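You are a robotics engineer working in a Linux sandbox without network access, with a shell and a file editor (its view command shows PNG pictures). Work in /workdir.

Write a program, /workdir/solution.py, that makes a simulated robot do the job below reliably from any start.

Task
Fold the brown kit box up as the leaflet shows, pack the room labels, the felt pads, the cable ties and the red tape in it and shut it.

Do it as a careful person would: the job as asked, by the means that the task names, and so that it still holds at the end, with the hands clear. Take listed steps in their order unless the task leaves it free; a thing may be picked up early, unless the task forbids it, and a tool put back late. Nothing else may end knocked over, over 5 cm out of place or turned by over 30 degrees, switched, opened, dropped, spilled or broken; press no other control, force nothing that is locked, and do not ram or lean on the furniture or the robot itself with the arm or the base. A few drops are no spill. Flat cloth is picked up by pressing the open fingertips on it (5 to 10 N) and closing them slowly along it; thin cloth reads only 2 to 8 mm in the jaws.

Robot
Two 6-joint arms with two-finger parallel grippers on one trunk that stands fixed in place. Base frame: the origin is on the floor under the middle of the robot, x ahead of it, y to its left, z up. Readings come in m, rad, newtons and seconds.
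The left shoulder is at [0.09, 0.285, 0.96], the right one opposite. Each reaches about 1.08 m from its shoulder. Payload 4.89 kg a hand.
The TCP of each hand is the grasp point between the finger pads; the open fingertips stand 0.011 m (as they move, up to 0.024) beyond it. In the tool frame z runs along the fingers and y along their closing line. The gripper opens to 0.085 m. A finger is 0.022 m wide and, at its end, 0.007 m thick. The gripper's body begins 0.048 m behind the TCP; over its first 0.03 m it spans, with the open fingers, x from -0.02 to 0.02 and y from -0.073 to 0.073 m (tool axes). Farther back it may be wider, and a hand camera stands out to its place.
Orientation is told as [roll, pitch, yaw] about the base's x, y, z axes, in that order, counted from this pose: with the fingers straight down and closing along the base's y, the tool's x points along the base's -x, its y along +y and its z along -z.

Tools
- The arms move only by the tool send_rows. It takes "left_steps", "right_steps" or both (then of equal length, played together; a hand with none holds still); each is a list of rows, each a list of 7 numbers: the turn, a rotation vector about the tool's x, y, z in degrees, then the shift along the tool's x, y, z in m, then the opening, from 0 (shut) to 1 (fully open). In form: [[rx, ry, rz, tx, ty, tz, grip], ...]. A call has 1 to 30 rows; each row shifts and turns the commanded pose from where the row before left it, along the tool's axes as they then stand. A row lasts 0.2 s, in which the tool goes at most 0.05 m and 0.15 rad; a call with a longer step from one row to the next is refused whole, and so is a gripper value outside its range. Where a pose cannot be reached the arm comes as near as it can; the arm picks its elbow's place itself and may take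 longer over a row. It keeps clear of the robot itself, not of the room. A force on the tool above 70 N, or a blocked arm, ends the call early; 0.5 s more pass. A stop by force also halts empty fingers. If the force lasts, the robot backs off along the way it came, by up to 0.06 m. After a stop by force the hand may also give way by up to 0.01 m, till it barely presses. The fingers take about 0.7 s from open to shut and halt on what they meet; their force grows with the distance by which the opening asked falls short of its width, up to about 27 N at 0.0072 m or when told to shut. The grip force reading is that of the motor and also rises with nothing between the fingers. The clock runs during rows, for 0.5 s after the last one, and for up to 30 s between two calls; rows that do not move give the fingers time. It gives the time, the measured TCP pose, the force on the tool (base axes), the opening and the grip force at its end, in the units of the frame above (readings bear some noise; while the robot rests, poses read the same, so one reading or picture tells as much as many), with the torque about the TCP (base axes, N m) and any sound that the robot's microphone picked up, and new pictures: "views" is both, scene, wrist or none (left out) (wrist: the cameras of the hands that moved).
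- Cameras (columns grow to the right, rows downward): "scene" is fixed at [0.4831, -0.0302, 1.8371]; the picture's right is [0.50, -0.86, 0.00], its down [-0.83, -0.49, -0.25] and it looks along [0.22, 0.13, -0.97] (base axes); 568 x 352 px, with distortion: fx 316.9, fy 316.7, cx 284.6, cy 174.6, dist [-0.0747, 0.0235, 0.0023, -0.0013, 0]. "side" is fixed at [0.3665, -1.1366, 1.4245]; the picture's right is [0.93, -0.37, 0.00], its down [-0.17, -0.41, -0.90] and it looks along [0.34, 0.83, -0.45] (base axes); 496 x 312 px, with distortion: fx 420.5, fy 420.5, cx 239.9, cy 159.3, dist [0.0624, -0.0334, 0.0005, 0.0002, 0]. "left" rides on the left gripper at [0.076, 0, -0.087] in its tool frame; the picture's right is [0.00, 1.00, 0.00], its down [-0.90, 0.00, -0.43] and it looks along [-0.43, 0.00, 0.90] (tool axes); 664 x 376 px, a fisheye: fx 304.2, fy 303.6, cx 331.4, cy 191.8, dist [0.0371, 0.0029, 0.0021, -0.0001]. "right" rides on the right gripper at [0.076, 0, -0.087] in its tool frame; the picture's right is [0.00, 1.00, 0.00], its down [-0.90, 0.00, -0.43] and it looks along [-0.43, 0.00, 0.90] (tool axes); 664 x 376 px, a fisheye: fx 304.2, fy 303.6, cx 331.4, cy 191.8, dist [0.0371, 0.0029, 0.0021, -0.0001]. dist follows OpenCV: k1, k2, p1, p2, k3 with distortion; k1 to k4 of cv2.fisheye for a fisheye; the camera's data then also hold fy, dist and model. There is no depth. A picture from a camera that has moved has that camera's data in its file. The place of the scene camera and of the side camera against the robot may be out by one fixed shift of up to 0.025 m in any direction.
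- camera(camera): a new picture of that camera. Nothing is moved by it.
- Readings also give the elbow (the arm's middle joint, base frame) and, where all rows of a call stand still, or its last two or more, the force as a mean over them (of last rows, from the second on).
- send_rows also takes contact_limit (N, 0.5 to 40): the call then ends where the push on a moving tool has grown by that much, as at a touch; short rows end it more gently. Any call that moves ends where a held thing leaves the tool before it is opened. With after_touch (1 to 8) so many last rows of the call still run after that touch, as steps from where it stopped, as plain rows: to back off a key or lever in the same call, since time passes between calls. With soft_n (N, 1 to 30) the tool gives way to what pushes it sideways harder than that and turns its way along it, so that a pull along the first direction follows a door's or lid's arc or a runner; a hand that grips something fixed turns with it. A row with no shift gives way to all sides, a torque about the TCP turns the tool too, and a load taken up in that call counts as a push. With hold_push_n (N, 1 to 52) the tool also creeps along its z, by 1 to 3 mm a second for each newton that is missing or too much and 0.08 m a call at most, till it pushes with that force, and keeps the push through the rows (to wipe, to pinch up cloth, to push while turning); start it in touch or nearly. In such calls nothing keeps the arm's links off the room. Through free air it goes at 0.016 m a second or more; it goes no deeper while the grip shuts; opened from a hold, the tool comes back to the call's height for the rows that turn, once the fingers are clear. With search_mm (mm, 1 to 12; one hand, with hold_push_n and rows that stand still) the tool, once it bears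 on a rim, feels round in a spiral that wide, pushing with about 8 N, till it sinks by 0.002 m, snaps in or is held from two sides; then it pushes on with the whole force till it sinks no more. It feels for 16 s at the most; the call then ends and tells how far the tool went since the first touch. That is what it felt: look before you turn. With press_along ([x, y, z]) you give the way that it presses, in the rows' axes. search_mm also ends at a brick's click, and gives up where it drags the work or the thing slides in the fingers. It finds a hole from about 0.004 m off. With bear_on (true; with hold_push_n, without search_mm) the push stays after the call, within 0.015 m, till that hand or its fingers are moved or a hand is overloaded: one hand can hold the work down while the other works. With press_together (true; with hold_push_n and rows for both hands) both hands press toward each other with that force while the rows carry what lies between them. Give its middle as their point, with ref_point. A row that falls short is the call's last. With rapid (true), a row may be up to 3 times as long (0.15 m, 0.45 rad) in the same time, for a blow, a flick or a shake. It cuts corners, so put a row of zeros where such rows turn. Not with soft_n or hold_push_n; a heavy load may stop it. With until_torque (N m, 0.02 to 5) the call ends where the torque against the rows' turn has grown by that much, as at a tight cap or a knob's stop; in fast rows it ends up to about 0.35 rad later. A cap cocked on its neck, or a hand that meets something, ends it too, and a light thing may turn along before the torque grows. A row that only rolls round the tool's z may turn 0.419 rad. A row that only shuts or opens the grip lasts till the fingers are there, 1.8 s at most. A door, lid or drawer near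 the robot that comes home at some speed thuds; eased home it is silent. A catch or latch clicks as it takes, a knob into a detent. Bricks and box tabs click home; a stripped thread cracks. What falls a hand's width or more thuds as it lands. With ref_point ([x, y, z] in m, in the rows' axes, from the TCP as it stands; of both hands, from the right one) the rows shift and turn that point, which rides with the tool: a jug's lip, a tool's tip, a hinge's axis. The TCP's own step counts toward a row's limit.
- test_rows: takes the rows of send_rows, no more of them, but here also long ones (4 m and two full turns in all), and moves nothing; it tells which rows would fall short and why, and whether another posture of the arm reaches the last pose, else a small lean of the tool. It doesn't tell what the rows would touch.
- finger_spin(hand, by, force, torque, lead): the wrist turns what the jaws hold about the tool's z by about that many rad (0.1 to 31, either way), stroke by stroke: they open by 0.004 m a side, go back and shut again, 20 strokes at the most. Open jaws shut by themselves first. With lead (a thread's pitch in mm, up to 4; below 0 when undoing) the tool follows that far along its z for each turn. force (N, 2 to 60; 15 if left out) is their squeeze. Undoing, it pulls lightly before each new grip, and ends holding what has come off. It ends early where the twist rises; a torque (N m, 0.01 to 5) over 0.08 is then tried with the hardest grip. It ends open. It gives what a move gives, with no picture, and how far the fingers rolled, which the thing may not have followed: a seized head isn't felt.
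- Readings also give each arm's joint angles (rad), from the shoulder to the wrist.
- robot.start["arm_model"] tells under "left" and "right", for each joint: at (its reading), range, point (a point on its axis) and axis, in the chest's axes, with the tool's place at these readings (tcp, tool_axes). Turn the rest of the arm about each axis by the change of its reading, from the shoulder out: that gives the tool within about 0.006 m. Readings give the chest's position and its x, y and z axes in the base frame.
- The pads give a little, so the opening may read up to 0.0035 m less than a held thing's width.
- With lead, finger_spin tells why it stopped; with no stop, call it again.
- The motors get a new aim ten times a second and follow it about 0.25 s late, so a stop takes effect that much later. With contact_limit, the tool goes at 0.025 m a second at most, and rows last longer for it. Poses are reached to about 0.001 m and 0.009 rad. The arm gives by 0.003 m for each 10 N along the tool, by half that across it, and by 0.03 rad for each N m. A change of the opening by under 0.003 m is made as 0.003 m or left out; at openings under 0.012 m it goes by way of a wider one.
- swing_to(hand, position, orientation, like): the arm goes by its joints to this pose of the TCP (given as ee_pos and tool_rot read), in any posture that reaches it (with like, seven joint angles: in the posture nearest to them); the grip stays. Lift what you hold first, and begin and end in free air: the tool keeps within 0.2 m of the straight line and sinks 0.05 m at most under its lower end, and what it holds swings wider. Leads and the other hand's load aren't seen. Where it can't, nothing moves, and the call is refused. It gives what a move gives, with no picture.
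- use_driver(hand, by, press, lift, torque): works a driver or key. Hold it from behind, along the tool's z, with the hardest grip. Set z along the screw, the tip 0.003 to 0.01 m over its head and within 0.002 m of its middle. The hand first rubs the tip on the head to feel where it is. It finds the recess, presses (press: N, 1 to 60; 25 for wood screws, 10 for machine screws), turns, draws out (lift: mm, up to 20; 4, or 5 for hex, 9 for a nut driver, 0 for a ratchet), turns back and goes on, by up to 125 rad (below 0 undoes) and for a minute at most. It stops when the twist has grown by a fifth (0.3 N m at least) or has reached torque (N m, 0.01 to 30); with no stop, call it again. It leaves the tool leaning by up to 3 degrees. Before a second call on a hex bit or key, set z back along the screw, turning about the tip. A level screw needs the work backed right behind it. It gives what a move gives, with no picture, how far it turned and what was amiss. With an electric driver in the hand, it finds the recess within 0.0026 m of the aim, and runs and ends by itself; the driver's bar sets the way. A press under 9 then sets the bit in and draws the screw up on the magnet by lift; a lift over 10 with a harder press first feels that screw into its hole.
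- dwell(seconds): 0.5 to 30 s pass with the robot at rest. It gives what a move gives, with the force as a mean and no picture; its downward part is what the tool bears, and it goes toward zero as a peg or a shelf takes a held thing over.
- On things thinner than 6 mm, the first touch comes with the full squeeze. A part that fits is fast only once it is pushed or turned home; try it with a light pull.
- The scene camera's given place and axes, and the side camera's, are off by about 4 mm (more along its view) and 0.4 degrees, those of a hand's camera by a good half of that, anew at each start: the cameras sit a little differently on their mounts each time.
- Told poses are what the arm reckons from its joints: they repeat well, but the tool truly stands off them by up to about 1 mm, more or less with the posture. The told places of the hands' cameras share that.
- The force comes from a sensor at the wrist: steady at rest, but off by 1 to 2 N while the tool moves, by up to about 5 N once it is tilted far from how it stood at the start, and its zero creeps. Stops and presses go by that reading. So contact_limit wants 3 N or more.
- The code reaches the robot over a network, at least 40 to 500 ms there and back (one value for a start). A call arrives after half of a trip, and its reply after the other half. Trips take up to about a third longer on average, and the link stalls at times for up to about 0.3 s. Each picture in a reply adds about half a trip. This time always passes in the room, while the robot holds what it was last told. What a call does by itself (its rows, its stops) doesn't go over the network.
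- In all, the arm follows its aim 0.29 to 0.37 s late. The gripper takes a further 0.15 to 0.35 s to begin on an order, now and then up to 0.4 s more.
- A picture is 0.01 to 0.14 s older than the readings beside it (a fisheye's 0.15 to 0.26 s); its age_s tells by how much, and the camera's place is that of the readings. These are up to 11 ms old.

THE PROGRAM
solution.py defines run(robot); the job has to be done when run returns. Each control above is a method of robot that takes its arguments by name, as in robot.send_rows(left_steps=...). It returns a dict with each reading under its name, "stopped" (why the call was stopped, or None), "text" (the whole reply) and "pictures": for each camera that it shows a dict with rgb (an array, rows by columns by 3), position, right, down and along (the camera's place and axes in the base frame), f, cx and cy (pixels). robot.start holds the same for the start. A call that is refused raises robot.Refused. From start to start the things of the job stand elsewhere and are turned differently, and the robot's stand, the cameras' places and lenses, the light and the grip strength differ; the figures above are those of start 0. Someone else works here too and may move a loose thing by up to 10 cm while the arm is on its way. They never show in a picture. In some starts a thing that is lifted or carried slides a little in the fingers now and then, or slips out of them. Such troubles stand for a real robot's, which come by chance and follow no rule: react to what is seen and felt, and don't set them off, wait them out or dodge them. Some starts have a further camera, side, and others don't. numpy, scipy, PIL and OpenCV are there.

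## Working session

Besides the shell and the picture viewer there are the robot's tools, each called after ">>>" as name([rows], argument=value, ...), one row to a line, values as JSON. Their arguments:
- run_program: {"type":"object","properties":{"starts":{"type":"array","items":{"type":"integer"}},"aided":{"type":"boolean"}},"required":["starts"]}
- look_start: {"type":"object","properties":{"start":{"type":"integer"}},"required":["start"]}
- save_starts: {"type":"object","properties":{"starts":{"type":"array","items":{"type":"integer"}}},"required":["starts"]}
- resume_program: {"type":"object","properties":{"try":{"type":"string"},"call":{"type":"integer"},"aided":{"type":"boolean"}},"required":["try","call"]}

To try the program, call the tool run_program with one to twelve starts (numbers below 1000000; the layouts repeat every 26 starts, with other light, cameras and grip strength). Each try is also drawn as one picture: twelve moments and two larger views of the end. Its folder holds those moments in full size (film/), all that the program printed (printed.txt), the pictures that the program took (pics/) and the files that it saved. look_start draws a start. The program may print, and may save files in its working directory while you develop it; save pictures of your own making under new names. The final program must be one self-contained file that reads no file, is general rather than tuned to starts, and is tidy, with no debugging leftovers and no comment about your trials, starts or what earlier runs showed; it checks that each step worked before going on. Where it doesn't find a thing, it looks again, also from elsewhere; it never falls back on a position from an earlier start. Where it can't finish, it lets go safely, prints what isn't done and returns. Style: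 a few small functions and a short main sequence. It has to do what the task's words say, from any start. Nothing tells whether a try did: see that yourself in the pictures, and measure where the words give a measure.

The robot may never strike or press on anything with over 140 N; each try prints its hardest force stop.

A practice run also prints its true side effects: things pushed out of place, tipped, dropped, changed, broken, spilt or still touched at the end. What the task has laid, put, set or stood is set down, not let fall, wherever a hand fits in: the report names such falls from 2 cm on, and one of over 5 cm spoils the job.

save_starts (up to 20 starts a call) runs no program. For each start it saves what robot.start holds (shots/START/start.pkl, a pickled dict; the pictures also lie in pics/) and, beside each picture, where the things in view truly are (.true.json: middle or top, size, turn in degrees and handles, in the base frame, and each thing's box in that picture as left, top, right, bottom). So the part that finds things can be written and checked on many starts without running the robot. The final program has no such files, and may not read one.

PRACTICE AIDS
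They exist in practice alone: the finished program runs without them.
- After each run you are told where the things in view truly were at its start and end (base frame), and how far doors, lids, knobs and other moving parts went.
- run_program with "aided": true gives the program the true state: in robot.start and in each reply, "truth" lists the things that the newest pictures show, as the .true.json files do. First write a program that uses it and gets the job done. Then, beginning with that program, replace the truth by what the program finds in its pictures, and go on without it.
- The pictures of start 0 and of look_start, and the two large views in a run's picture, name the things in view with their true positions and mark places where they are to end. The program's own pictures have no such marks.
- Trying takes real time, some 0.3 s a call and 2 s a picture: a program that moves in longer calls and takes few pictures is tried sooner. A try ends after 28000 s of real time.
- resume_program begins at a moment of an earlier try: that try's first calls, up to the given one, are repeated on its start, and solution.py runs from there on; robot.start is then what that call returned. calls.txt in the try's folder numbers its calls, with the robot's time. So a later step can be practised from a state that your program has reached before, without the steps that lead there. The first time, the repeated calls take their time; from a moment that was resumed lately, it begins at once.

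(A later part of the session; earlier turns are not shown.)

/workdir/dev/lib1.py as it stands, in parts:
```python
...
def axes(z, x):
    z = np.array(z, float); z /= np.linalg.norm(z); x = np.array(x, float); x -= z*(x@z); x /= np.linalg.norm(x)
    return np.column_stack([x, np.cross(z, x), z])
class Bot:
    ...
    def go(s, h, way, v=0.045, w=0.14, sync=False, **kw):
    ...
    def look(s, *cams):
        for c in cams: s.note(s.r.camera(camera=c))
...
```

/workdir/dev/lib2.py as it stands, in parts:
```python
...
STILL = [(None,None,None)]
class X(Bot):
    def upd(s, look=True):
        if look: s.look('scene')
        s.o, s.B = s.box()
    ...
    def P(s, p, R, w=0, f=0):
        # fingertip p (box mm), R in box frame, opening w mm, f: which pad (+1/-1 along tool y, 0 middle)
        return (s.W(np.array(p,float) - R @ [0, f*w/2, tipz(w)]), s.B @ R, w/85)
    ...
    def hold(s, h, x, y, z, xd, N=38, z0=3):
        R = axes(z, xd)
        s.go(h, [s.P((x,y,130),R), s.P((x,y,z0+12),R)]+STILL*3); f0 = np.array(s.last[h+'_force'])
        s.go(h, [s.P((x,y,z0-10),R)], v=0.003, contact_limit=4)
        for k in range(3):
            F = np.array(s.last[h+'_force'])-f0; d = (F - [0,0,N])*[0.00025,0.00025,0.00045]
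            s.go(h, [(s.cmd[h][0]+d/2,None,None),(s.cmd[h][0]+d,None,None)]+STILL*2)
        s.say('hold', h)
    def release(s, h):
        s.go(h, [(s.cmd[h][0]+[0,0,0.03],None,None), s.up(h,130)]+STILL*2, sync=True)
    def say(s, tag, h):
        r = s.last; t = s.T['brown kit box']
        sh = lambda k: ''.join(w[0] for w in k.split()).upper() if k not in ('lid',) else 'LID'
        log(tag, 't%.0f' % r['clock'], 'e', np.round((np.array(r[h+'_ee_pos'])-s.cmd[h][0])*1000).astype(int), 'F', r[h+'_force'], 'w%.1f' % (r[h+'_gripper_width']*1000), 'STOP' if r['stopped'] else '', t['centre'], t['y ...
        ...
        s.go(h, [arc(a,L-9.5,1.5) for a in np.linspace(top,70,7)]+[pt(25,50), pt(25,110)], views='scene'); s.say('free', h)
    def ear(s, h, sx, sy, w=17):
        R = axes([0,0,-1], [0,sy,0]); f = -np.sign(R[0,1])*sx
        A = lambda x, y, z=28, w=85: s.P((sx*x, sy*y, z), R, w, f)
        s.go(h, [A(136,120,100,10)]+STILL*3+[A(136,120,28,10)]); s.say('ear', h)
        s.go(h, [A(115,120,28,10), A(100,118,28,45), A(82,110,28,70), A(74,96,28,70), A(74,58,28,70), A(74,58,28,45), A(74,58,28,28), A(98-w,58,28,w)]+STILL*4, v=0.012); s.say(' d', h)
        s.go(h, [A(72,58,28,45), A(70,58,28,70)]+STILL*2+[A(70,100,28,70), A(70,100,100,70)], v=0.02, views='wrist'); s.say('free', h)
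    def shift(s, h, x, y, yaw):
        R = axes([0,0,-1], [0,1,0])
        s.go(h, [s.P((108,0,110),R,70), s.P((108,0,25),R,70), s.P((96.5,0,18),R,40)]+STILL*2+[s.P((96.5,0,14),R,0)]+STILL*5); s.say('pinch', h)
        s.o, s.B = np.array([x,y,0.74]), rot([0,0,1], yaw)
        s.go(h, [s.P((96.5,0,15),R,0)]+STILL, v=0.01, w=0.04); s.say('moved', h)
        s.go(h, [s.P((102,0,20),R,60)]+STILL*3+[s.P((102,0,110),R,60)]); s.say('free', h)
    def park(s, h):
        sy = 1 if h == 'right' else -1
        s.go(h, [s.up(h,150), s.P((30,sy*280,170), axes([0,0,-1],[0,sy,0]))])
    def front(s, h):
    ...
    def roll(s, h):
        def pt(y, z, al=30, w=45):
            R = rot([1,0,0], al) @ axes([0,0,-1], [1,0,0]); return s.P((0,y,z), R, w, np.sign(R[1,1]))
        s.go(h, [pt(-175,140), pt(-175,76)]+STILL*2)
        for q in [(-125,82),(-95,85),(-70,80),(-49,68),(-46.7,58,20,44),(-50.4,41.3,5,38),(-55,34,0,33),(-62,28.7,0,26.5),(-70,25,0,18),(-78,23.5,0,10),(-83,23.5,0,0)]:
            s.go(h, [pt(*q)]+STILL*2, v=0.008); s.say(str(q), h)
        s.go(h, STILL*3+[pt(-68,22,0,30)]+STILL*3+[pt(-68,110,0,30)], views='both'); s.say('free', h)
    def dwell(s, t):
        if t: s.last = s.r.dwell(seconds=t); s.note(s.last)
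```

>>> run_program(starts=[14], aided=true)

```text
start 14: the program ran to its end; ended at 208 s after 83 calls; force stops 0; side effects: sundries box is still touched; picture: runs/024_start14/film.png
truly, at the start (base frame, m): brown kit box middle [0.792, -0.118, 0.741], turned 177.0 degrees; room labels middle [0.895, 0.31, 0.753], turned -87.0 degrees; brown kit box inside top [0.791, -0.12, 0.743], turned 177.0 degrees; felt pads middle [0.828, 0.255, 0.754], turned -95.0 degrees; cable ties middle [0.7, 0.295, 0.753], turned -88.0 degrees; red tape middle [0.767, 0.32, 0.753], turned -90.0 degrees; brown kit box right back ear middle [0.662, -0.224, 0.741], turned to 0.0 degrees (shut 90.0, open 0.0); brown kit box right side middle [0.668, -0.112, 0.741], turned to 0.0 degrees (shut 90.0, open 0.0); brown kit box right lid wing middle [0.666, -0.339, 0.741], turned to 0.0 degrees (shut 90.0, open 0.0); brown kit box right front ear middle [0.674, 0.001, 0.741], turned to -0.0 degrees (shut 90.0, open 0.0); goods tray middle [0.8, 0.285, 0.746], turned -90.0 degrees
truly, at the end (base frame, m): brown kit box middle [0.742, -0.063, 0.741], turned -177.0 degrees; room labels middle [0.895, 0.31, 0.753], turned -87.0 degrees; brown kit box inside top [0.742, -0.064, 0.743], turned -177.0 degrees; felt pads middle [0.828, 0.255, 0.754], turned -95.0 degrees; cable ties middle [0.7, 0.295, 0.753], turned -88.0 degrees; red tape middle [0.767, 0.32, 0.753], turned -90.0 degrees; brown kit box inner wall middle [0.736, 0.051, 0.82], turned to 41.3 degrees (shut 90.0, open 0.0); brown kit box back wall middle [0.748, -0.177, 0.741], turned to 0.0 degrees (shut 90.0, open 0.0); brown kit box wall top middle [0.735, 0.055, 0.791], turned to 5.4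 degrees (shut 90.0, open 0.0); brown kit box front wall middle [0.736, 0.039, 0.765], turned to 57.0 degrees (shut 90.0, open 0.0); brown kit box right side middle [0.637, -0.068, 0.768], turned to 72.6 degrees (shut 90.0, open 0.0); brown kit box right front ear middle [0.66, 0.021, 0.776], turned to 81.7 degrees (shut 90.0, open 0.0); brown kit box right back ear middle [0.646, -0.18, 0.768], turned to 4.7 degrees (shut 90.0, open 0.0); brown kit box left side middle [0.863, -0.056, 0.754], turned to 27.6 degrees (shut 90.0, open 0.0); brown kit box left back ear middle [0.867, -0.168, 0.757], turned to 6.5 degrees (shut 90.0, open 0.0); brown kit box left front ear middle [0.845, 0.038, 0.778], turned to 65.7 degrees (shut 90.0, open 0.0)
truly, parts that move: brown kit box right back ear turns from 90 (shut) to 0 (open) degrees: 0 at the start, -12.3 to 8.9 on the way, 4.7 at the end; brown kit box right side turns from 90 (shut) to 0 (open) degrees: 0 at the start, 0 to 140.6 on the way, 72.6 at the end; brown kit box right lid wing turns from 90 (shut) to 0 (open) degrees: 0 at the start, 0 to 0.2 on the way, 0.2 at the end; brown kit box right front ear turns from 90 (shut) to 0 (open) degrees: -0 at the start, -12.3 to 138.5 on the way, 81.7 at the end; brown kit box front wall turns from 90 (shut) to 0 (open) degrees: -0 at the start, -4.7 to 101.5 on the way, 57 at the end; brown kit box wall top turns from 90 (shut) to 0 (open) degrees: -0 at the start, -0 to 16.4 on the way, 5.4 at the end; brown kit box inner wall turns from 90 (shut) to 0 (open) degrees: 0 at the start, 0 to 75.1 on the way, 41.3 at the end; brown kit box left front ear turns from 90 (shut) to 0 (open) degrees: -0 at the start, -7.3 to 112.8 on the way, 65.7 at the end
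```

```bash
/workdir/dev/lg 220 | sed 's/\[0.7[0-9]*, -0.[0-9]*, 0.741\]//' | grep -v '^hold\|^ear\|^edge\|^lift'
```

```text
runs/024_start14
over t36 e [0 1 3] F [-4.3, -0.3, 6.3] w85.1   178.0 0 RBE=-12 RS=141 RFE=-12 
free t38 e [0 0 1] F [0.5, 0.1, 0.3] w85.1   178.0 0 RBE=-1 RS=84 RFE=-1 
pinch t46 e [1 1 1] F [-0.1, 0.5, 1.7] w2.8   178.0 0 RBE=-1 RS=90 RFE=-1 
moved t48 e [1 0 0] F [0.6, -0.1, 0.0] w2.8  [0.736, -0.06, 0.742] 180.0 0 RBE=-1 RS=90 RFE=-1 BW=-1 
free t50 e [0 0 0] F [0.4, 0.4, 0.0] w60.5  [0.732, -0.059, 0.742] 180.0 0 RBE=-1 RS=84 RFE=-1 
over t87 e [2 0 4] F [3.8, -0.4, 6.0] w85.1   179.0 0 RBE=-1 RS=83 RFE=-1 LFE=-7 LS=138 LBE=-7 
free t90 e [1 0 0] F [0.2, -0.3, 0.3] w85.1   179.0 0 RBE=-1 RS=83 RFE=-1 LFE=-1 LS=82 LBE=-1 
 d t98 e [0 1 0] F [-2.0, -0.7, 1.1] w16.8   -180.0 0 RBE=1 RS=123 RFE=-1 FW=1 WT=1 LFE=-1 LS=82 LBE=-1 
free t102 e [1 0 0] F [-0.2, 0.8, 0.3] w70.0   -180.0 0 RBE=3 RS=84 RFE=-1 FW=1 WT=1 LFE=-1 LS=82 LBE=-1 
 d t109 e [ 2 -1  0] F [3.3, -1.0, 1.1] w16.8   -174.0 0 RBE=3 RS=83 RFE=-1 FW=1 WT=1 LFE=-1 LS=133 
free t112 e [ 1 -1  0] F [0.6, -0.1, 0.0] w70.0   -175.0 0 RBE=3 RS=83 RFE=-1 FW=1 WT=1 LFE=-1 LS=82 LBE=5 
 d t137 e [1 0 1] F [-2.6, 1.4, -0.1] w16.8   -172.0 0 RS=127 RFE=1 WT=1 IW=1 LFE=-1 LS=82 LBE=5 
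free t140 e [ 1 -1  1] F [-0.3, 0.4, -0.9] w70.3   -173.0 0 RBE=3 RS=84 RFE=2 WT=1 IW=1 LFE=-1 LS=82 LBE=5 
 d t147 e [ 7 13  5] F [7.2, 32.5, 5.8] w23.4  [0.741, -0.071, 0.743] -176.0 1 RBE=3 RS=84 RFE=2 FW=-5 WT=4 IW=1 LFE=16 LS=110 LBE=3 LID=1 
free t150 e [1 0 2] F [0.0, 0.4, -0.7] w70.7   -177.0 0 RBE=3 RS=83 RFE=2 IW=1 LFE=3 LS=82 LBE=4 LID=1 
arc t160 e [2 3 5] F [-0.8, 8.1, 7.2] w85.8   -177.0 0 RBE=3 RS=83 RFE=2 WT=13 IW=51 LFE=3 LS=82 LBE=4 LID=1 
arc t162 e [1 0 3] F [0.1, 3.5, 3.7] w85.8   -177.0 0 RBE=3 RS=83 RFE=2 WT=12 IW=74 LFE=3 LS=82 LBE=4 LID=1 
free t164 e [1 0 1] F [-0.4, -0.4, -0.6] w85.1   -177.0 0 RBE=3 RS=83 RFE=2 WT=1 IW=36 LFE=3 LS=82 LBE=4 LID=1 
pinch t169 e [1 1 0] F [-2.6, 5.3, -0.6] w2.8   -177.0 0 RBE=3 RS=83 RFE=2 FW=2 WT=13 IW=75 LFE=3 LS=81 LBE=4 LID=1 
carry t171 e [ 1  7 -3] F [-1.9, 17.3, -7.9] w3.2  [0.741, -0.069, 0.75] -177.0 6 RBE=9 RS=53 RFE=7 FW=5 WT=16 IW=70 LFE=7 LS=53 BW=6 LBE=9 LID=1 
carry t173 e [1 0 0] F [-1.6, 2.3, -4.9] w2.8   -177.0 0 RBE=5 RS=40 RFE=67 FW=63 WT=6 IW=32 LFE=62 LS=7 LBE=7 LID=1 
carry t175 e [ 1  2 -2] F [-1.0, 4.9, -7.3] w2.8   -177.0 0 RBE=5 RS=46 RFE=93 FW=90 WT=1 IW=14 LFE=90 LS=6 LBE=7 LID=1 
free t180 e [1 0 1] F [-1.0, 0.2, -0.3] w49.7   -177.0 0 RBE=5 RS=58 RFE=57 FW=42 WT=5 IW=38 LFE=45 LS=28 LBE=7 LID=1 
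(-125, 82) t186 e [1 0 2] F [0.5, 0.6, -0.6] w44.8   -177.0 0 RBE=5 RS=57 RFE=63 FW=49 WT=7 IW=46 LFE=52 LS=28 LBE=7 LID=1 
(-95, 85) t188 e [1 0 2] F [-0.8, 0.8, 0.2] w44.8   -177.0 0 RBE=5 RS=57 RFE=75 FW=66 WT=8 IW=50 LFE=68 LS=27 LBE=7 LID=1 
(-70, 80) t190 e [1 0 3] F [0.0, 1.1, 1.5] w44.8   -177.0 0 RBE=5 RS=60 RFE=91 FW=82 WT=9 IW=53 LFE=87 LS=24 LBE=7 LID=1 
(-49, 68) t192 e [1 0 5] F [-1.1, -0.6, 5.6] w45.5   -177.0 0 RBE=5 RS=65 RFE=116 FW=97 WT=9 IW=56 LFE=104 LS=24 LBE=7 LID=1 
(-46.7, 58, 20, 44) t193 e [ 2 -2  9] F [-1.5, -3.3, 13.4] w46.9   -177.0 0 RBE=5 RS=68 RFE=126 FW=100 WT=10 IW=59 LFE=110 LS=24 LBE=7 LID=1 
(-50.4, 41.3, 5, 38) t196 e [ 2 -5 22] F [-5.4, -8.5, 35.4] w41.6   -177.0 0 RBE=5 RS=71 RFE=132 FW=102 WT=13 IW=60 LFE=112 LS=24 LBE=7 LID=1 
(-55, 34, 0, 33) t198 e [ 2 -8 28] F [-8.1, -14.6, 45.5] w38.1   -177.0 0 RBE=5 RS=72 RFE=135 FW=101 WT=13 IW=64 LFE=113 LS=23 LBE=7 LID=1 
(-62, 28.7, 0, 26.5) t199 e [  2 -13  32] F [-6.0, -24.7, 52.8] w31.8   -177.0 0 RBE=5 RS=73 RFE=136 FW=100 WT=12 IW=68 LFE=113 LS=23 LBE=7 LID=1 
(-70, 25, 0, 18) t200 e [  2 -15  35] F [-5.1, -29.3, 56.9] w31.5   -177.0 0 RBE=5 RS=74 RFE=136 FW=99 WT=12 IW=70 LFE=112 LS=22 LBE=7 LID=1 
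(-78, 23.5, 0, 10) t202 e [  3 -17  36] F [-6.9, -32.7, 58.5] w31.8   -177.0 0 RBE=5 RS=74 RFE=135 FW=98 WT=12 IW=72 LFE=111 LS=21 LBE=7 LID=1 
(-83, 23.5, 0, 0) t203 e [  3 -16  36] F [-6.6, -30.8, 58.0] w31.8   -177.0 0 RBE=5 RS=75 RFE=136 FW=97 WT=12 IW=74 LFE=111 LS=21 LBE=7 LID=1 
!! stopped in row 6 (left hand): the held thing left the tool; the comman 
!! stopped in row 3 (left hand): the held thing left the tool; the comman 
free t208 e [ 0 -1 -3] F [-0.4, 0.2, -0.5] w29.7   -177.0 0 RBE=5 RS=73 RFE=82 FW=57 WT=5 IW=41 LFE=66 LS=28 LBE=6 LID=1 
83 207.9 s send_rows
```

```bash
cd /workdir; awk '$2>86 && $2<93' runs/024_start14/calls.txt; python3 - <<'E'
s=open('dev/lib2.py').read()
a=s.index("    def ear(s"); b=s.index("    def shift")
s=s[:a]+'''    def ear(s, h, sx, sy, w=22):
        def sweep(e, r, z=17):
            c, n = np.cos(np.radians(e)), np.sin(np.radians(e))
            d = np.array([-sx*n, sy*c, 0]); m = np.array([sx*c, sy*n, 0])
            return s.P(np.array([sx*96.5, sy*83.2, z])+r*d+12.5*m, axes(-0.07*c*m-[0,0,1], m))
        R = axes([0,0,-1], [0,sy,0]); f = -np.sign(R[0,1])*sx
        A = lambda x, y, w, z=17: s.P((sx*x, sy*y, z), R, w, f)
        s.go(h, [sweep(-22,42,100)]+STILL*3+[sweep(-22,42)]+[sweep(e,44) for e in (-10,0,10,20)]+STILL); s.say('ear', h)
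        s.go(h, [sweep(e,44-(e-20)*0.2) for e in range(28,93,8)]+STILL); s.say(' e90', h)
        s.go(h, [A(70,94,30), A(74,92,60), A(74,58,60), A(74,58,40), A(98-w,58,w)]+STILL*2, v=0.012); s.dwell(8); s.say(' d', h)
        s.go(h, [A(72,58,45), A(70,58,60)]+STILL*2+[A(70,100,60), A(70,100,60,100)], v=0.02, views='wrist'); s.say('free', h)
'''+s[b:]
open('dev/lib2.py','w').write(s)
E
cat > dev/e6.py <<'E'
def run(robot):
    b = X(robot); b.upd(); b.look('right')
    b.ear('right', 1, 1, 26); b.upd(0)
    b.ear('right', -1, 1, 26); b.upd(0)
    b.park('right'); b.release('left'); b.park('left')
    b.hold('right', 0, 45, [0,-0.42,-1], [0,1,0]); b.upd()
    b.ear('left', 1, -1, 26); b.upd(0)
    b.ear('left', -1, -1, 26); b.upd()
    if min(b.T[k+' front ear']['now'] for k in ('left','right')) < 60: return
    b.front('left'); b.upd(); b.roll('left')
E
cat dev/lib1.py dev/lib2.py dev/e6.py > solution.py
```

```text
33 86.8 s dwell
34 89.6 s send_rows
```

>>> resume_program(try="024_start14", call=34, aided=true)

```text
start 14: the program ran to its end; ended at 118 s after 8 calls; force stops 0; side effects: sundries box is still touched; picture: runs/025_start14/film.png
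truly, at the start (base frame, m): brown kit box middle [0.792, -0.118, 0.741], turned 177.0 degrees; room labels middle [0.895, 0.31, 0.753], turned -87.0 degrees; brown kit box inside top [0.791, -0.12, 0.743], turned 177.0 degrees; felt pads middle [0.828, 0.255, 0.754], turned -95.0 degrees; cable ties middle [0.7, 0.295, 0.753], turned -88.0 degrees; red tape middle [0.767, 0.32, 0.753], turned -90.0 degrees; brown kit box right back ear middle [0.662, -0.224, 0.741], turned to 0.0 degrees (shut 90.0, open 0.0); brown kit box right side middle [0.668, -0.112, 0.741], turned to 0.0 degrees (shut 90.0, open 0.0); brown kit box right lid wing middle [0.666, -0.339, 0.741], turned to 0.0 degrees (shut 90.0, open 0.0); brown kit box right front ear middle [0.674, 0.001, 0.741], turned to -0.0 degrees (shut 90.0, open 0.0); goods tray middle [0.8, 0.285, 0.746], turned -90.0 degrees
truly, at the end (base frame, m): brown kit box middle [0.731, -0.059, 0.741], turned 179.0 degrees; room labels middle [0.895, 0.31, 0.753], turned -87.0 degrees; brown kit box inside top [0.731, -0.061, 0.743], turned 179.0 degrees; felt pads middle [0.828, 0.255, 0.754], turned -95.0 degrees; cable ties middle [0.7, 0.295, 0.753], turned -88.0 degrees; red tape middle [0.767, 0.32, 0.753], turned -90.0 degrees; brown kit box front wall middle [0.733, 0.055, 0.742], turned to 0.2 degrees (shut 90.0, open 0.0); brown kit box wall top middle [0.734, 0.086, 0.742], turned to 0.0 degrees (shut 90.0, open 0.0); brown kit box left back ear middle [0.83, -0.173, 0.769], turned to -0.8 degrees (shut 90.0, open 0.0); brown kit box right front ear middle [0.631, 0.055, 0.769], turned to -0.6 degrees (shut 90.0, open 0.0); brown kit box left front ear middle [0.834, 0.052, 0.769], turned to -0.8 degrees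 (shut 90.0, open 0.0); brown kit box inner wall middle [0.734, 0.117, 0.742], turned to 0.0 degrees (shut 90.0, open 0.0); brown kit box right side middle [0.63, -0.057, 0.769], turned to 80.2 degrees (shut 90.0, open 0.0); brown kit box left side middle [0.831, -0.061, 0.769], turned to 82.0 degrees (shut 90.0, open 0.0); brown kit box back wall middle [0.729, -0.173, 0.742], turned to 0.0 degrees (shut 90.0, open 0.0); brown kit box right back ear middle [0.657, -0.143, 0.774], turned to 86.7 degrees (shut 90.0, open 0.0)
truly, parts that move: brown kit box right back ear turns from 90 (shut) to 0 (open) degrees: 0 at the start, -12.3 to 146.6 on the way, 86.7 at the end; brown kit box right side turns from 90 (shut) to 0 (open) degrees: 0 at the start, 0 to 140.6 on the way, 80.2 at the end; brown kit box right lid wing turns from 90 (shut) to 0 (open) degrees: 0 at the start, 0 to 0.1 on the way, 0.1 at the end; brown kit box right front ear turns from 90 (shut) to 0 (open) degrees: -0 at the start, -12.3 to -0 on the way, -0.6 at the end; brown kit box front wall turns from 90 (shut) to 0 (open) degrees: -0 at the start, -0 to 0.3 on the way, 0.2 at the end; brown kit box wall top turns from 90 (shut) to 0 (open) degrees: -0 at the start, -0 to -0 on the way, 0 at the end; brown kit box inner wall turns from 90 (shut) to 0 (open) degrees: 0 at the start, 0 to 0 on the way, 0 at the end; brown kit box left front ear turns from 90 (shut) to 0 (open) degrees: -0 at the start, -7.3 to 0.3 on the way, -0.8 at the end
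```

```bash
/workdir/dev/lg 220 | sed 's/\[0.7[0-9]*, -0.[0-9]*, 0.741\]//' | grep -v '^hold\|^edge\|^lift'
```

```text
runs/025_start14
ear t97 e [0 0 0] F [-1.0, 0.4, 1.4] w0.0   179.0 0 LS=82 RFE=-1 LFE=-1 LBE=-1 RS=86 RBE=20 
 e90 t100 e [1 0 2] F [2.6, -1.4, 4.4] w0.0   179.0 0 LS=82 RFE=-1 LFE=-1 LBE=-1 RS=83 RBE=90 
 d t111 e [-1  0  0] F [-0.5, 0.8, 0.0] w26.2   179.0 0 LS=82 RFE=-1 LFE=-1 LBE=-1 RS=89 RBE=146 
free t114 e [-1  0  0] F [0.2, 0.0, 0.6] w59.8   179.0 0 LS=82 RFE=-1 LFE=-1 LBE=-1 RS=80 RBE=87 
!!  ['right hand out of reach, approached as far as the arm can: row 13 (row 13: joint 6 at its end (1 is at the shoulder); short by 0.017 m and 0.157 rad)']
42 117.6 s send_rows
```

```bash
cd /workdir; python3 - <<'E'
s=open('dev/lib2.py').read()
s=s.replace("axes(-0.07*c*m-[0,0,1], m))","axes(-0.09*c*m-[0,0,1], [sx*np.cos(np.radians(max(e,30))), sy*np.sin(np.radians(max(e,30))), 0]))")
open('dev/lib2.py','w').write(s)
s=open('dev/e6.py').read().replace("    b.ear('right', 1, 1, 26); b.upd(0)\n","")
open('dev/e6.py','w').write(s)
E
cat dev/lib1.py dev/lib2.py dev/e6.py > solution.py; tail -4 runs/025_start14/calls.txt
```

```text
39 102.4 s send_rows
40 111.0 s dwell
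41 114.2 s send_rows
42 117.6 s send_rows
```

>>> resume_program(try="025_start14", call=41, aided=true)

```text
start 14: the program ran to its end; ended at 258 s after 53 calls; force stops 0; side effects: sundries box is still touched; picture: runs/026_start14/film.png
truly, at the start (base frame, m): brown kit box middle [0.792, -0.118, 0.741], turned 177.0 degrees; room labels middle [0.895, 0.31, 0.753], turned -87.0 degrees; brown kit box inside top [0.791, -0.12, 0.743], turned 177.0 degrees; felt pads middle [0.828, 0.255, 0.754], turned -95.0 degrees; cable ties middle [0.7, 0.295, 0.753], turned -88.0 degrees; red tape middle [0.767, 0.32, 0.753], turned -90.0 degrees; brown kit box right back ear middle [0.662, -0.224, 0.741], turned to 0.0 degrees (shut 90.0, open 0.0); brown kit box right side middle [0.668, -0.112, 0.741], turned to 0.0 degrees (shut 90.0, open 0.0); brown kit box right lid wing middle [0.666, -0.339, 0.741], turned to 0.0 degrees (shut 90.0, open 0.0); brown kit box right front ear middle [0.674, 0.001, 0.741], turned to -0.0 degrees (shut 90.0, open 0.0); goods tray middle [0.8, 0.285, 0.746], turned -90.0 degrees
truly, at the end (base frame, m): brown kit box middle [0.732, -0.056, 0.741], turned -180.0 degrees; room labels middle [0.895, 0.31, 0.753], turned -87.0 degrees; brown kit box inside top [0.732, -0.057, 0.743], turned -180.0 degrees; felt pads middle [0.828, 0.255, 0.754], turned -95.0 degrees; cable ties middle [0.7, 0.295, 0.753], turned -88.0 degrees; red tape middle [0.767, 0.32, 0.753], turned -90.0 degrees; brown kit box back wall middle [0.732, -0.17, 0.742], turned to 0.1 degrees (shut 90.0, open 0.0); brown kit box inner wall middle [0.732, 0.042, 0.804], turned to 71.5 degrees (shut 90.0, open 0.0); brown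 kit box right back ear middle [0.662, -0.141, 0.772], turned to 86.3 degrees (shut 90.0, open 0.0); brown kit box left back ear middle [0.803, -0.141, 0.773], turned to 85.2 degrees (shut 90.0, open 0.0); brown kit box wall top middle [0.732, 0.065, 0.789], turned to 28.1 degrees (shut 90.0, open 0.0); brown kit box front wall middle [0.732, 0.048, 0.763], turned to 52.3 degrees (shut 90.0, open 0.0); brown kit box right side middle [0.632, -0.056, 0.769], turned to 84.0 degrees (shut 90.0, open 0.0); brown kit box left side middle [0.832, -0.056, 0.769], turned to 82.5 degrees (shut 90.0, open 0.0); brown kit box right front ear middle [0.661, 0.028, 0.772], turned to 88.1 degrees (shut 90.0, open 0.0); brown kit box left front ear middle [0.803, 0.029, 0.773], turned to 88.1 degrees (shut 90.0, open 0.0)
truly, parts that move: brown kit box right back ear turns from 90 (shut) to 0 (open) degrees: 0 at the start, -0.6 to 146.6 on the way, 86.3 at the end; brown kit box right side turns from 90 (shut) to 0 (open) degrees: 0 at the start, 0 to 89.1 on the way, 84 at the end; brown kit box right lid wing turns from 90 (shut) to 0 (open) degrees: 0 at the start, 0 to 0.1 on the way, 0 at the end; brown kit box right front ear turns from 90 (shut) to 0 (open) degrees: -0 at the start, -0.6 to 147.8 on the way, 88.1 at the end; brown kit box front wall turns from 90 (shut) to 0 (open) degrees: 0.2 at the start, -0.1 to 92.8 on the way, 52.3 at the end; brown kit box wall top turns from 90 (shut) to 0 (open) degrees: 0 at the start, 0 to 57.4 on the way, 28.1 at the end; brown kit box left side turns from 90 (shut) to 0 (open) degrees: 82 at the start, 79.4 to 91.9 on the way, 82.5 at the end; brown kit box left front ear turns from 90 (shut) to 0 (open) degrees: -0.9 at the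 start, -0.9 to 148.5 on the way, 88.1 at the end
```

```bash
/workdir/dev/lg 220 | sed 's/\[0.7[0-9]*, -0.[0-9]*, 0.741\]//' | grep -v '^hold\|^edge\|^lift'
```

```text
runs/026_start14
ear t119 e [0 0 0] F [1.1, -0.9, 0.8] w0.0   179.0 0 RBE=87 RFE=-1 LFE=-1 RS=80 LS=85 LBE=22 
 e90 t123 e [0 1 3] F [-2.7, -0.2, 6.1] w0.0   179.0 0 RBE=87 RFE=-1 LFE=-1 RS=80 LS=82 LBE=91 
 d t134 e [0 0 0] F [2.2, -0.4, 0.1] w26.9   179.0 0 RBE=87 RFE=-1 LFE=-1 RS=80 LS=91 LBE=146 
free t138 e [0 0 0] F [0.5, -0.3, 0.1] w60.5   179.0 0 RBE=87 RFE=-1 LFE=-1 RS=80 LS=79 LBE=86 
ear t159 e [-1  0  1] F [-1.8, 0.0, -0.2] w0.0   180.0 0 RBE=87 RFE=20 LFE=-1 RS=85 LS=79 LBE=86 
 e90 t163 e [1 1 3] F [2.6, 3.0, 3.9] w0.0   180.0 0 RBE=87 RFE=92 LFE=-1 RS=82 LS=79 LBE=86 
 d t174 e [-1  0  0] F [-0.8, 0.8, -1.2] w25.9   180.0 0 RBE=87 RFE=148 LFE=-1 RS=89 LS=79 LBE=86 
free t178 e [-1  1  0] F [-0.3, 0.3, -0.6] w59.5   180.0 0 RBE=87 RFE=88 LFE=-1 RS=80 LS=79 LBE=86 
ear t182 e [0 0 0] F [0.5, 1.1, -0.8] w0.0   180.0 0 RBE=87 RFE=88 LFE=23 RS=80 LS=85 LBE=86 
 e90 t186 e [-1  0  2] F [-3.2, 1.4, 4.1] w0.0   180.0 0 RBE=87 RFE=88 LFE=92 RS=80 LS=84 LBE=86 
 d t197 e [ 0  0 -1] F [3.8, 0.0, -2.8] w25.5   180.0 0 RBE=86 RFE=88 LFE=148 RS=80 LS=92 LBE=85 
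free t200 e [0 0 0] F [-0.7, 0.4, -0.9] w59.8   180.0 0 RBE=86 RFE=88 LFE=88 RS=80 LS=80 LBE=85 
arc t211 e [0 3 4] F [0.1, 9.4, 7.7] w85.8   180.0 0 WT=16 RBE=86 RFE=88 LFE=88 IW=45 RS=80 LS=80 LBE=85 
arc t213 e [0 1 3] F [-0.5, 3.8, 4.1] w85.8   180.0 0 WT=15 RBE=86 RFE=88 LFE=88 IW=70 RS=80 LS=80 LBE=85 
free t214 e [ 0  0 -1] F [-0.6, 0.3, -1.0] w85.1   180.0 0 WT=4 RBE=86 RFE=88 LFE=88 IW=34 RS=80 LS=80 LBE=85 
pinch t219 e [ 0 -1  0] F [0.0, -2.6, -0.7] w2.8   180.0 0 FW=5 WT=14 RBE=86 RFE=88 LFE=88 IW=70 RS=80 LS=80 LBE=85 
carry t222 e [-1 -1 -2] F [1.5, -4.1, -6.4] w2.8  [0.731, -0.06, 0.742] -180.0 0 FW=33 WT=9 RBE=86 RFE=88 LFE=88 IW=52 RS=80 LS=80 BW=1 LBE=85 
carry t224 e [-1  0  0] F [-1.1, -0.5, -7.2] w2.8  [0.731, -0.06, 0.744] -180.0 2 FW=59 WT=5 RBE=86 RFE=88 LFE=88 IW=34 RS=80 LS=80 BW=2 LBE=85 
carry t226 e [0 1 0] F [-3.5, 3.6, -6.4] w2.8  [0.731, -0.06, 0.744] -180.0 2 FW=88 WT=1 RBE=86 RFE=89 LFE=89 IW=15 RS=80 LS=80 BW=2 LBE=85 
free t230 e [0 1 0] F [-0.7, 0.1, -1.0] w50.4   -180.0 0 FW=42 WT=5 RBE=86 RFE=88 LFE=88 IW=36 RS=80 LS=80 LBE=85 
(-125, 82) t235 e [0 1 0] F [0.2, 0.3, -1.3] w45.5   -180.0 0 FW=54 WT=5 RBE=86 RFE=88 LFE=88 IW=39 RS=80 LS=80 LBE=85 
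(-95, 85) t237 e [0 1 1] F [1.0, 0.6, -0.6] w45.5   -180.0 0 FW=71 WT=6 RBE=86 RFE=88 LFE=88 IW=44 RS=80 LS=80 LBE=85 
(-70, 80) t239 e [0 1 1] F [1.3, 1.0, 0.0] w45.5   -180.0 0 FW=85 WT=8 RBE=86 RFE=89 LFE=88 IW=49 RS=80 LS=80 LBE=85 
(-49, 68) t241 e [0 1 2] F [-0.6, 1.8, 1.7] w45.8   -180.0 0 FW=93 WT=13 RBE=86 RFE=106 LFE=105 IW=63 RS=80 LS=80 LBE=85 
(-46.7, 58, 20, 44) t242 e [0 1 3] F [0.6, 0.9, 4.1] w44.1   -180.0 0 FW=93 WT=16 RBE=86 RFE=106 LFE=105 IW=76 RS=80 LS=80 LBE=85 
(-50.4, 41.3, 5, 38) t244 e [ 0 -2 16] F [-5.0, -4.0, 28.1] w41.3   -180.0 0 FW=92 WT=10 RBE=86 RFE=104 LFE=104 IW=86 RS=80 LS=80 LBE=85 
(-55, 34, 0, 33) t246 e [ 0 -4 19] F [-8.1, -5.7, 33.2] w42.0   -180.0 0 FW=92 WT=7 RBE=86 RFE=102 LFE=102 IW=94 RS=82 LS=82 LBE=85 
(-62, 28.7, 0, 26.5) t248 e [ 0 -4 25] F [-12.6, -1.2, 45.5] w32.9   -180.0 0 FW=92 WT=7 RBE=86 RFE=101 LFE=100 IW=98 RS=83 LS=83 LBE=85 
!! stopped in row 3 (left hand): the held thing left the tool; the comman 
(-70, 25, 0, 18) t251 e [ 0 -1  4] F [-1.1, -0.8, 7.4] w19.9   -180.0 0 FW=90 WT=32 RBE=86 RFE=90 LFE=90 IW=125 RS=87 LS=87 LBE=85 
(-78, 23.5, 0, 10) t252 e [ 0 -1  3] F [-0.1, -1.2, 4.4] w14.7   180.0 0 FW=90 WT=43 RBE=86 RFE=90 LFE=90 IW=124 RS=87 LS=87 LBE=85 
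(-83, 23.5, 0, 0) t255 e [0 1 1] F [0.6, 3.6, 2.1] w9.1   -180.0 0 FW=90 WT=57 RBE=86 RFE=90 LFE=90 IW=122 RS=88 LS=88 LBE=85 
free t257 e [1 0 0] F [-0.6, -0.3, -0.6] w30.1   -180.0 0 FW=52 WT=28 RBE=86 RFE=88 LFE=88 IW=72 RS=84 LS=82 LBE=85 
94 257.4 s send_rows
```

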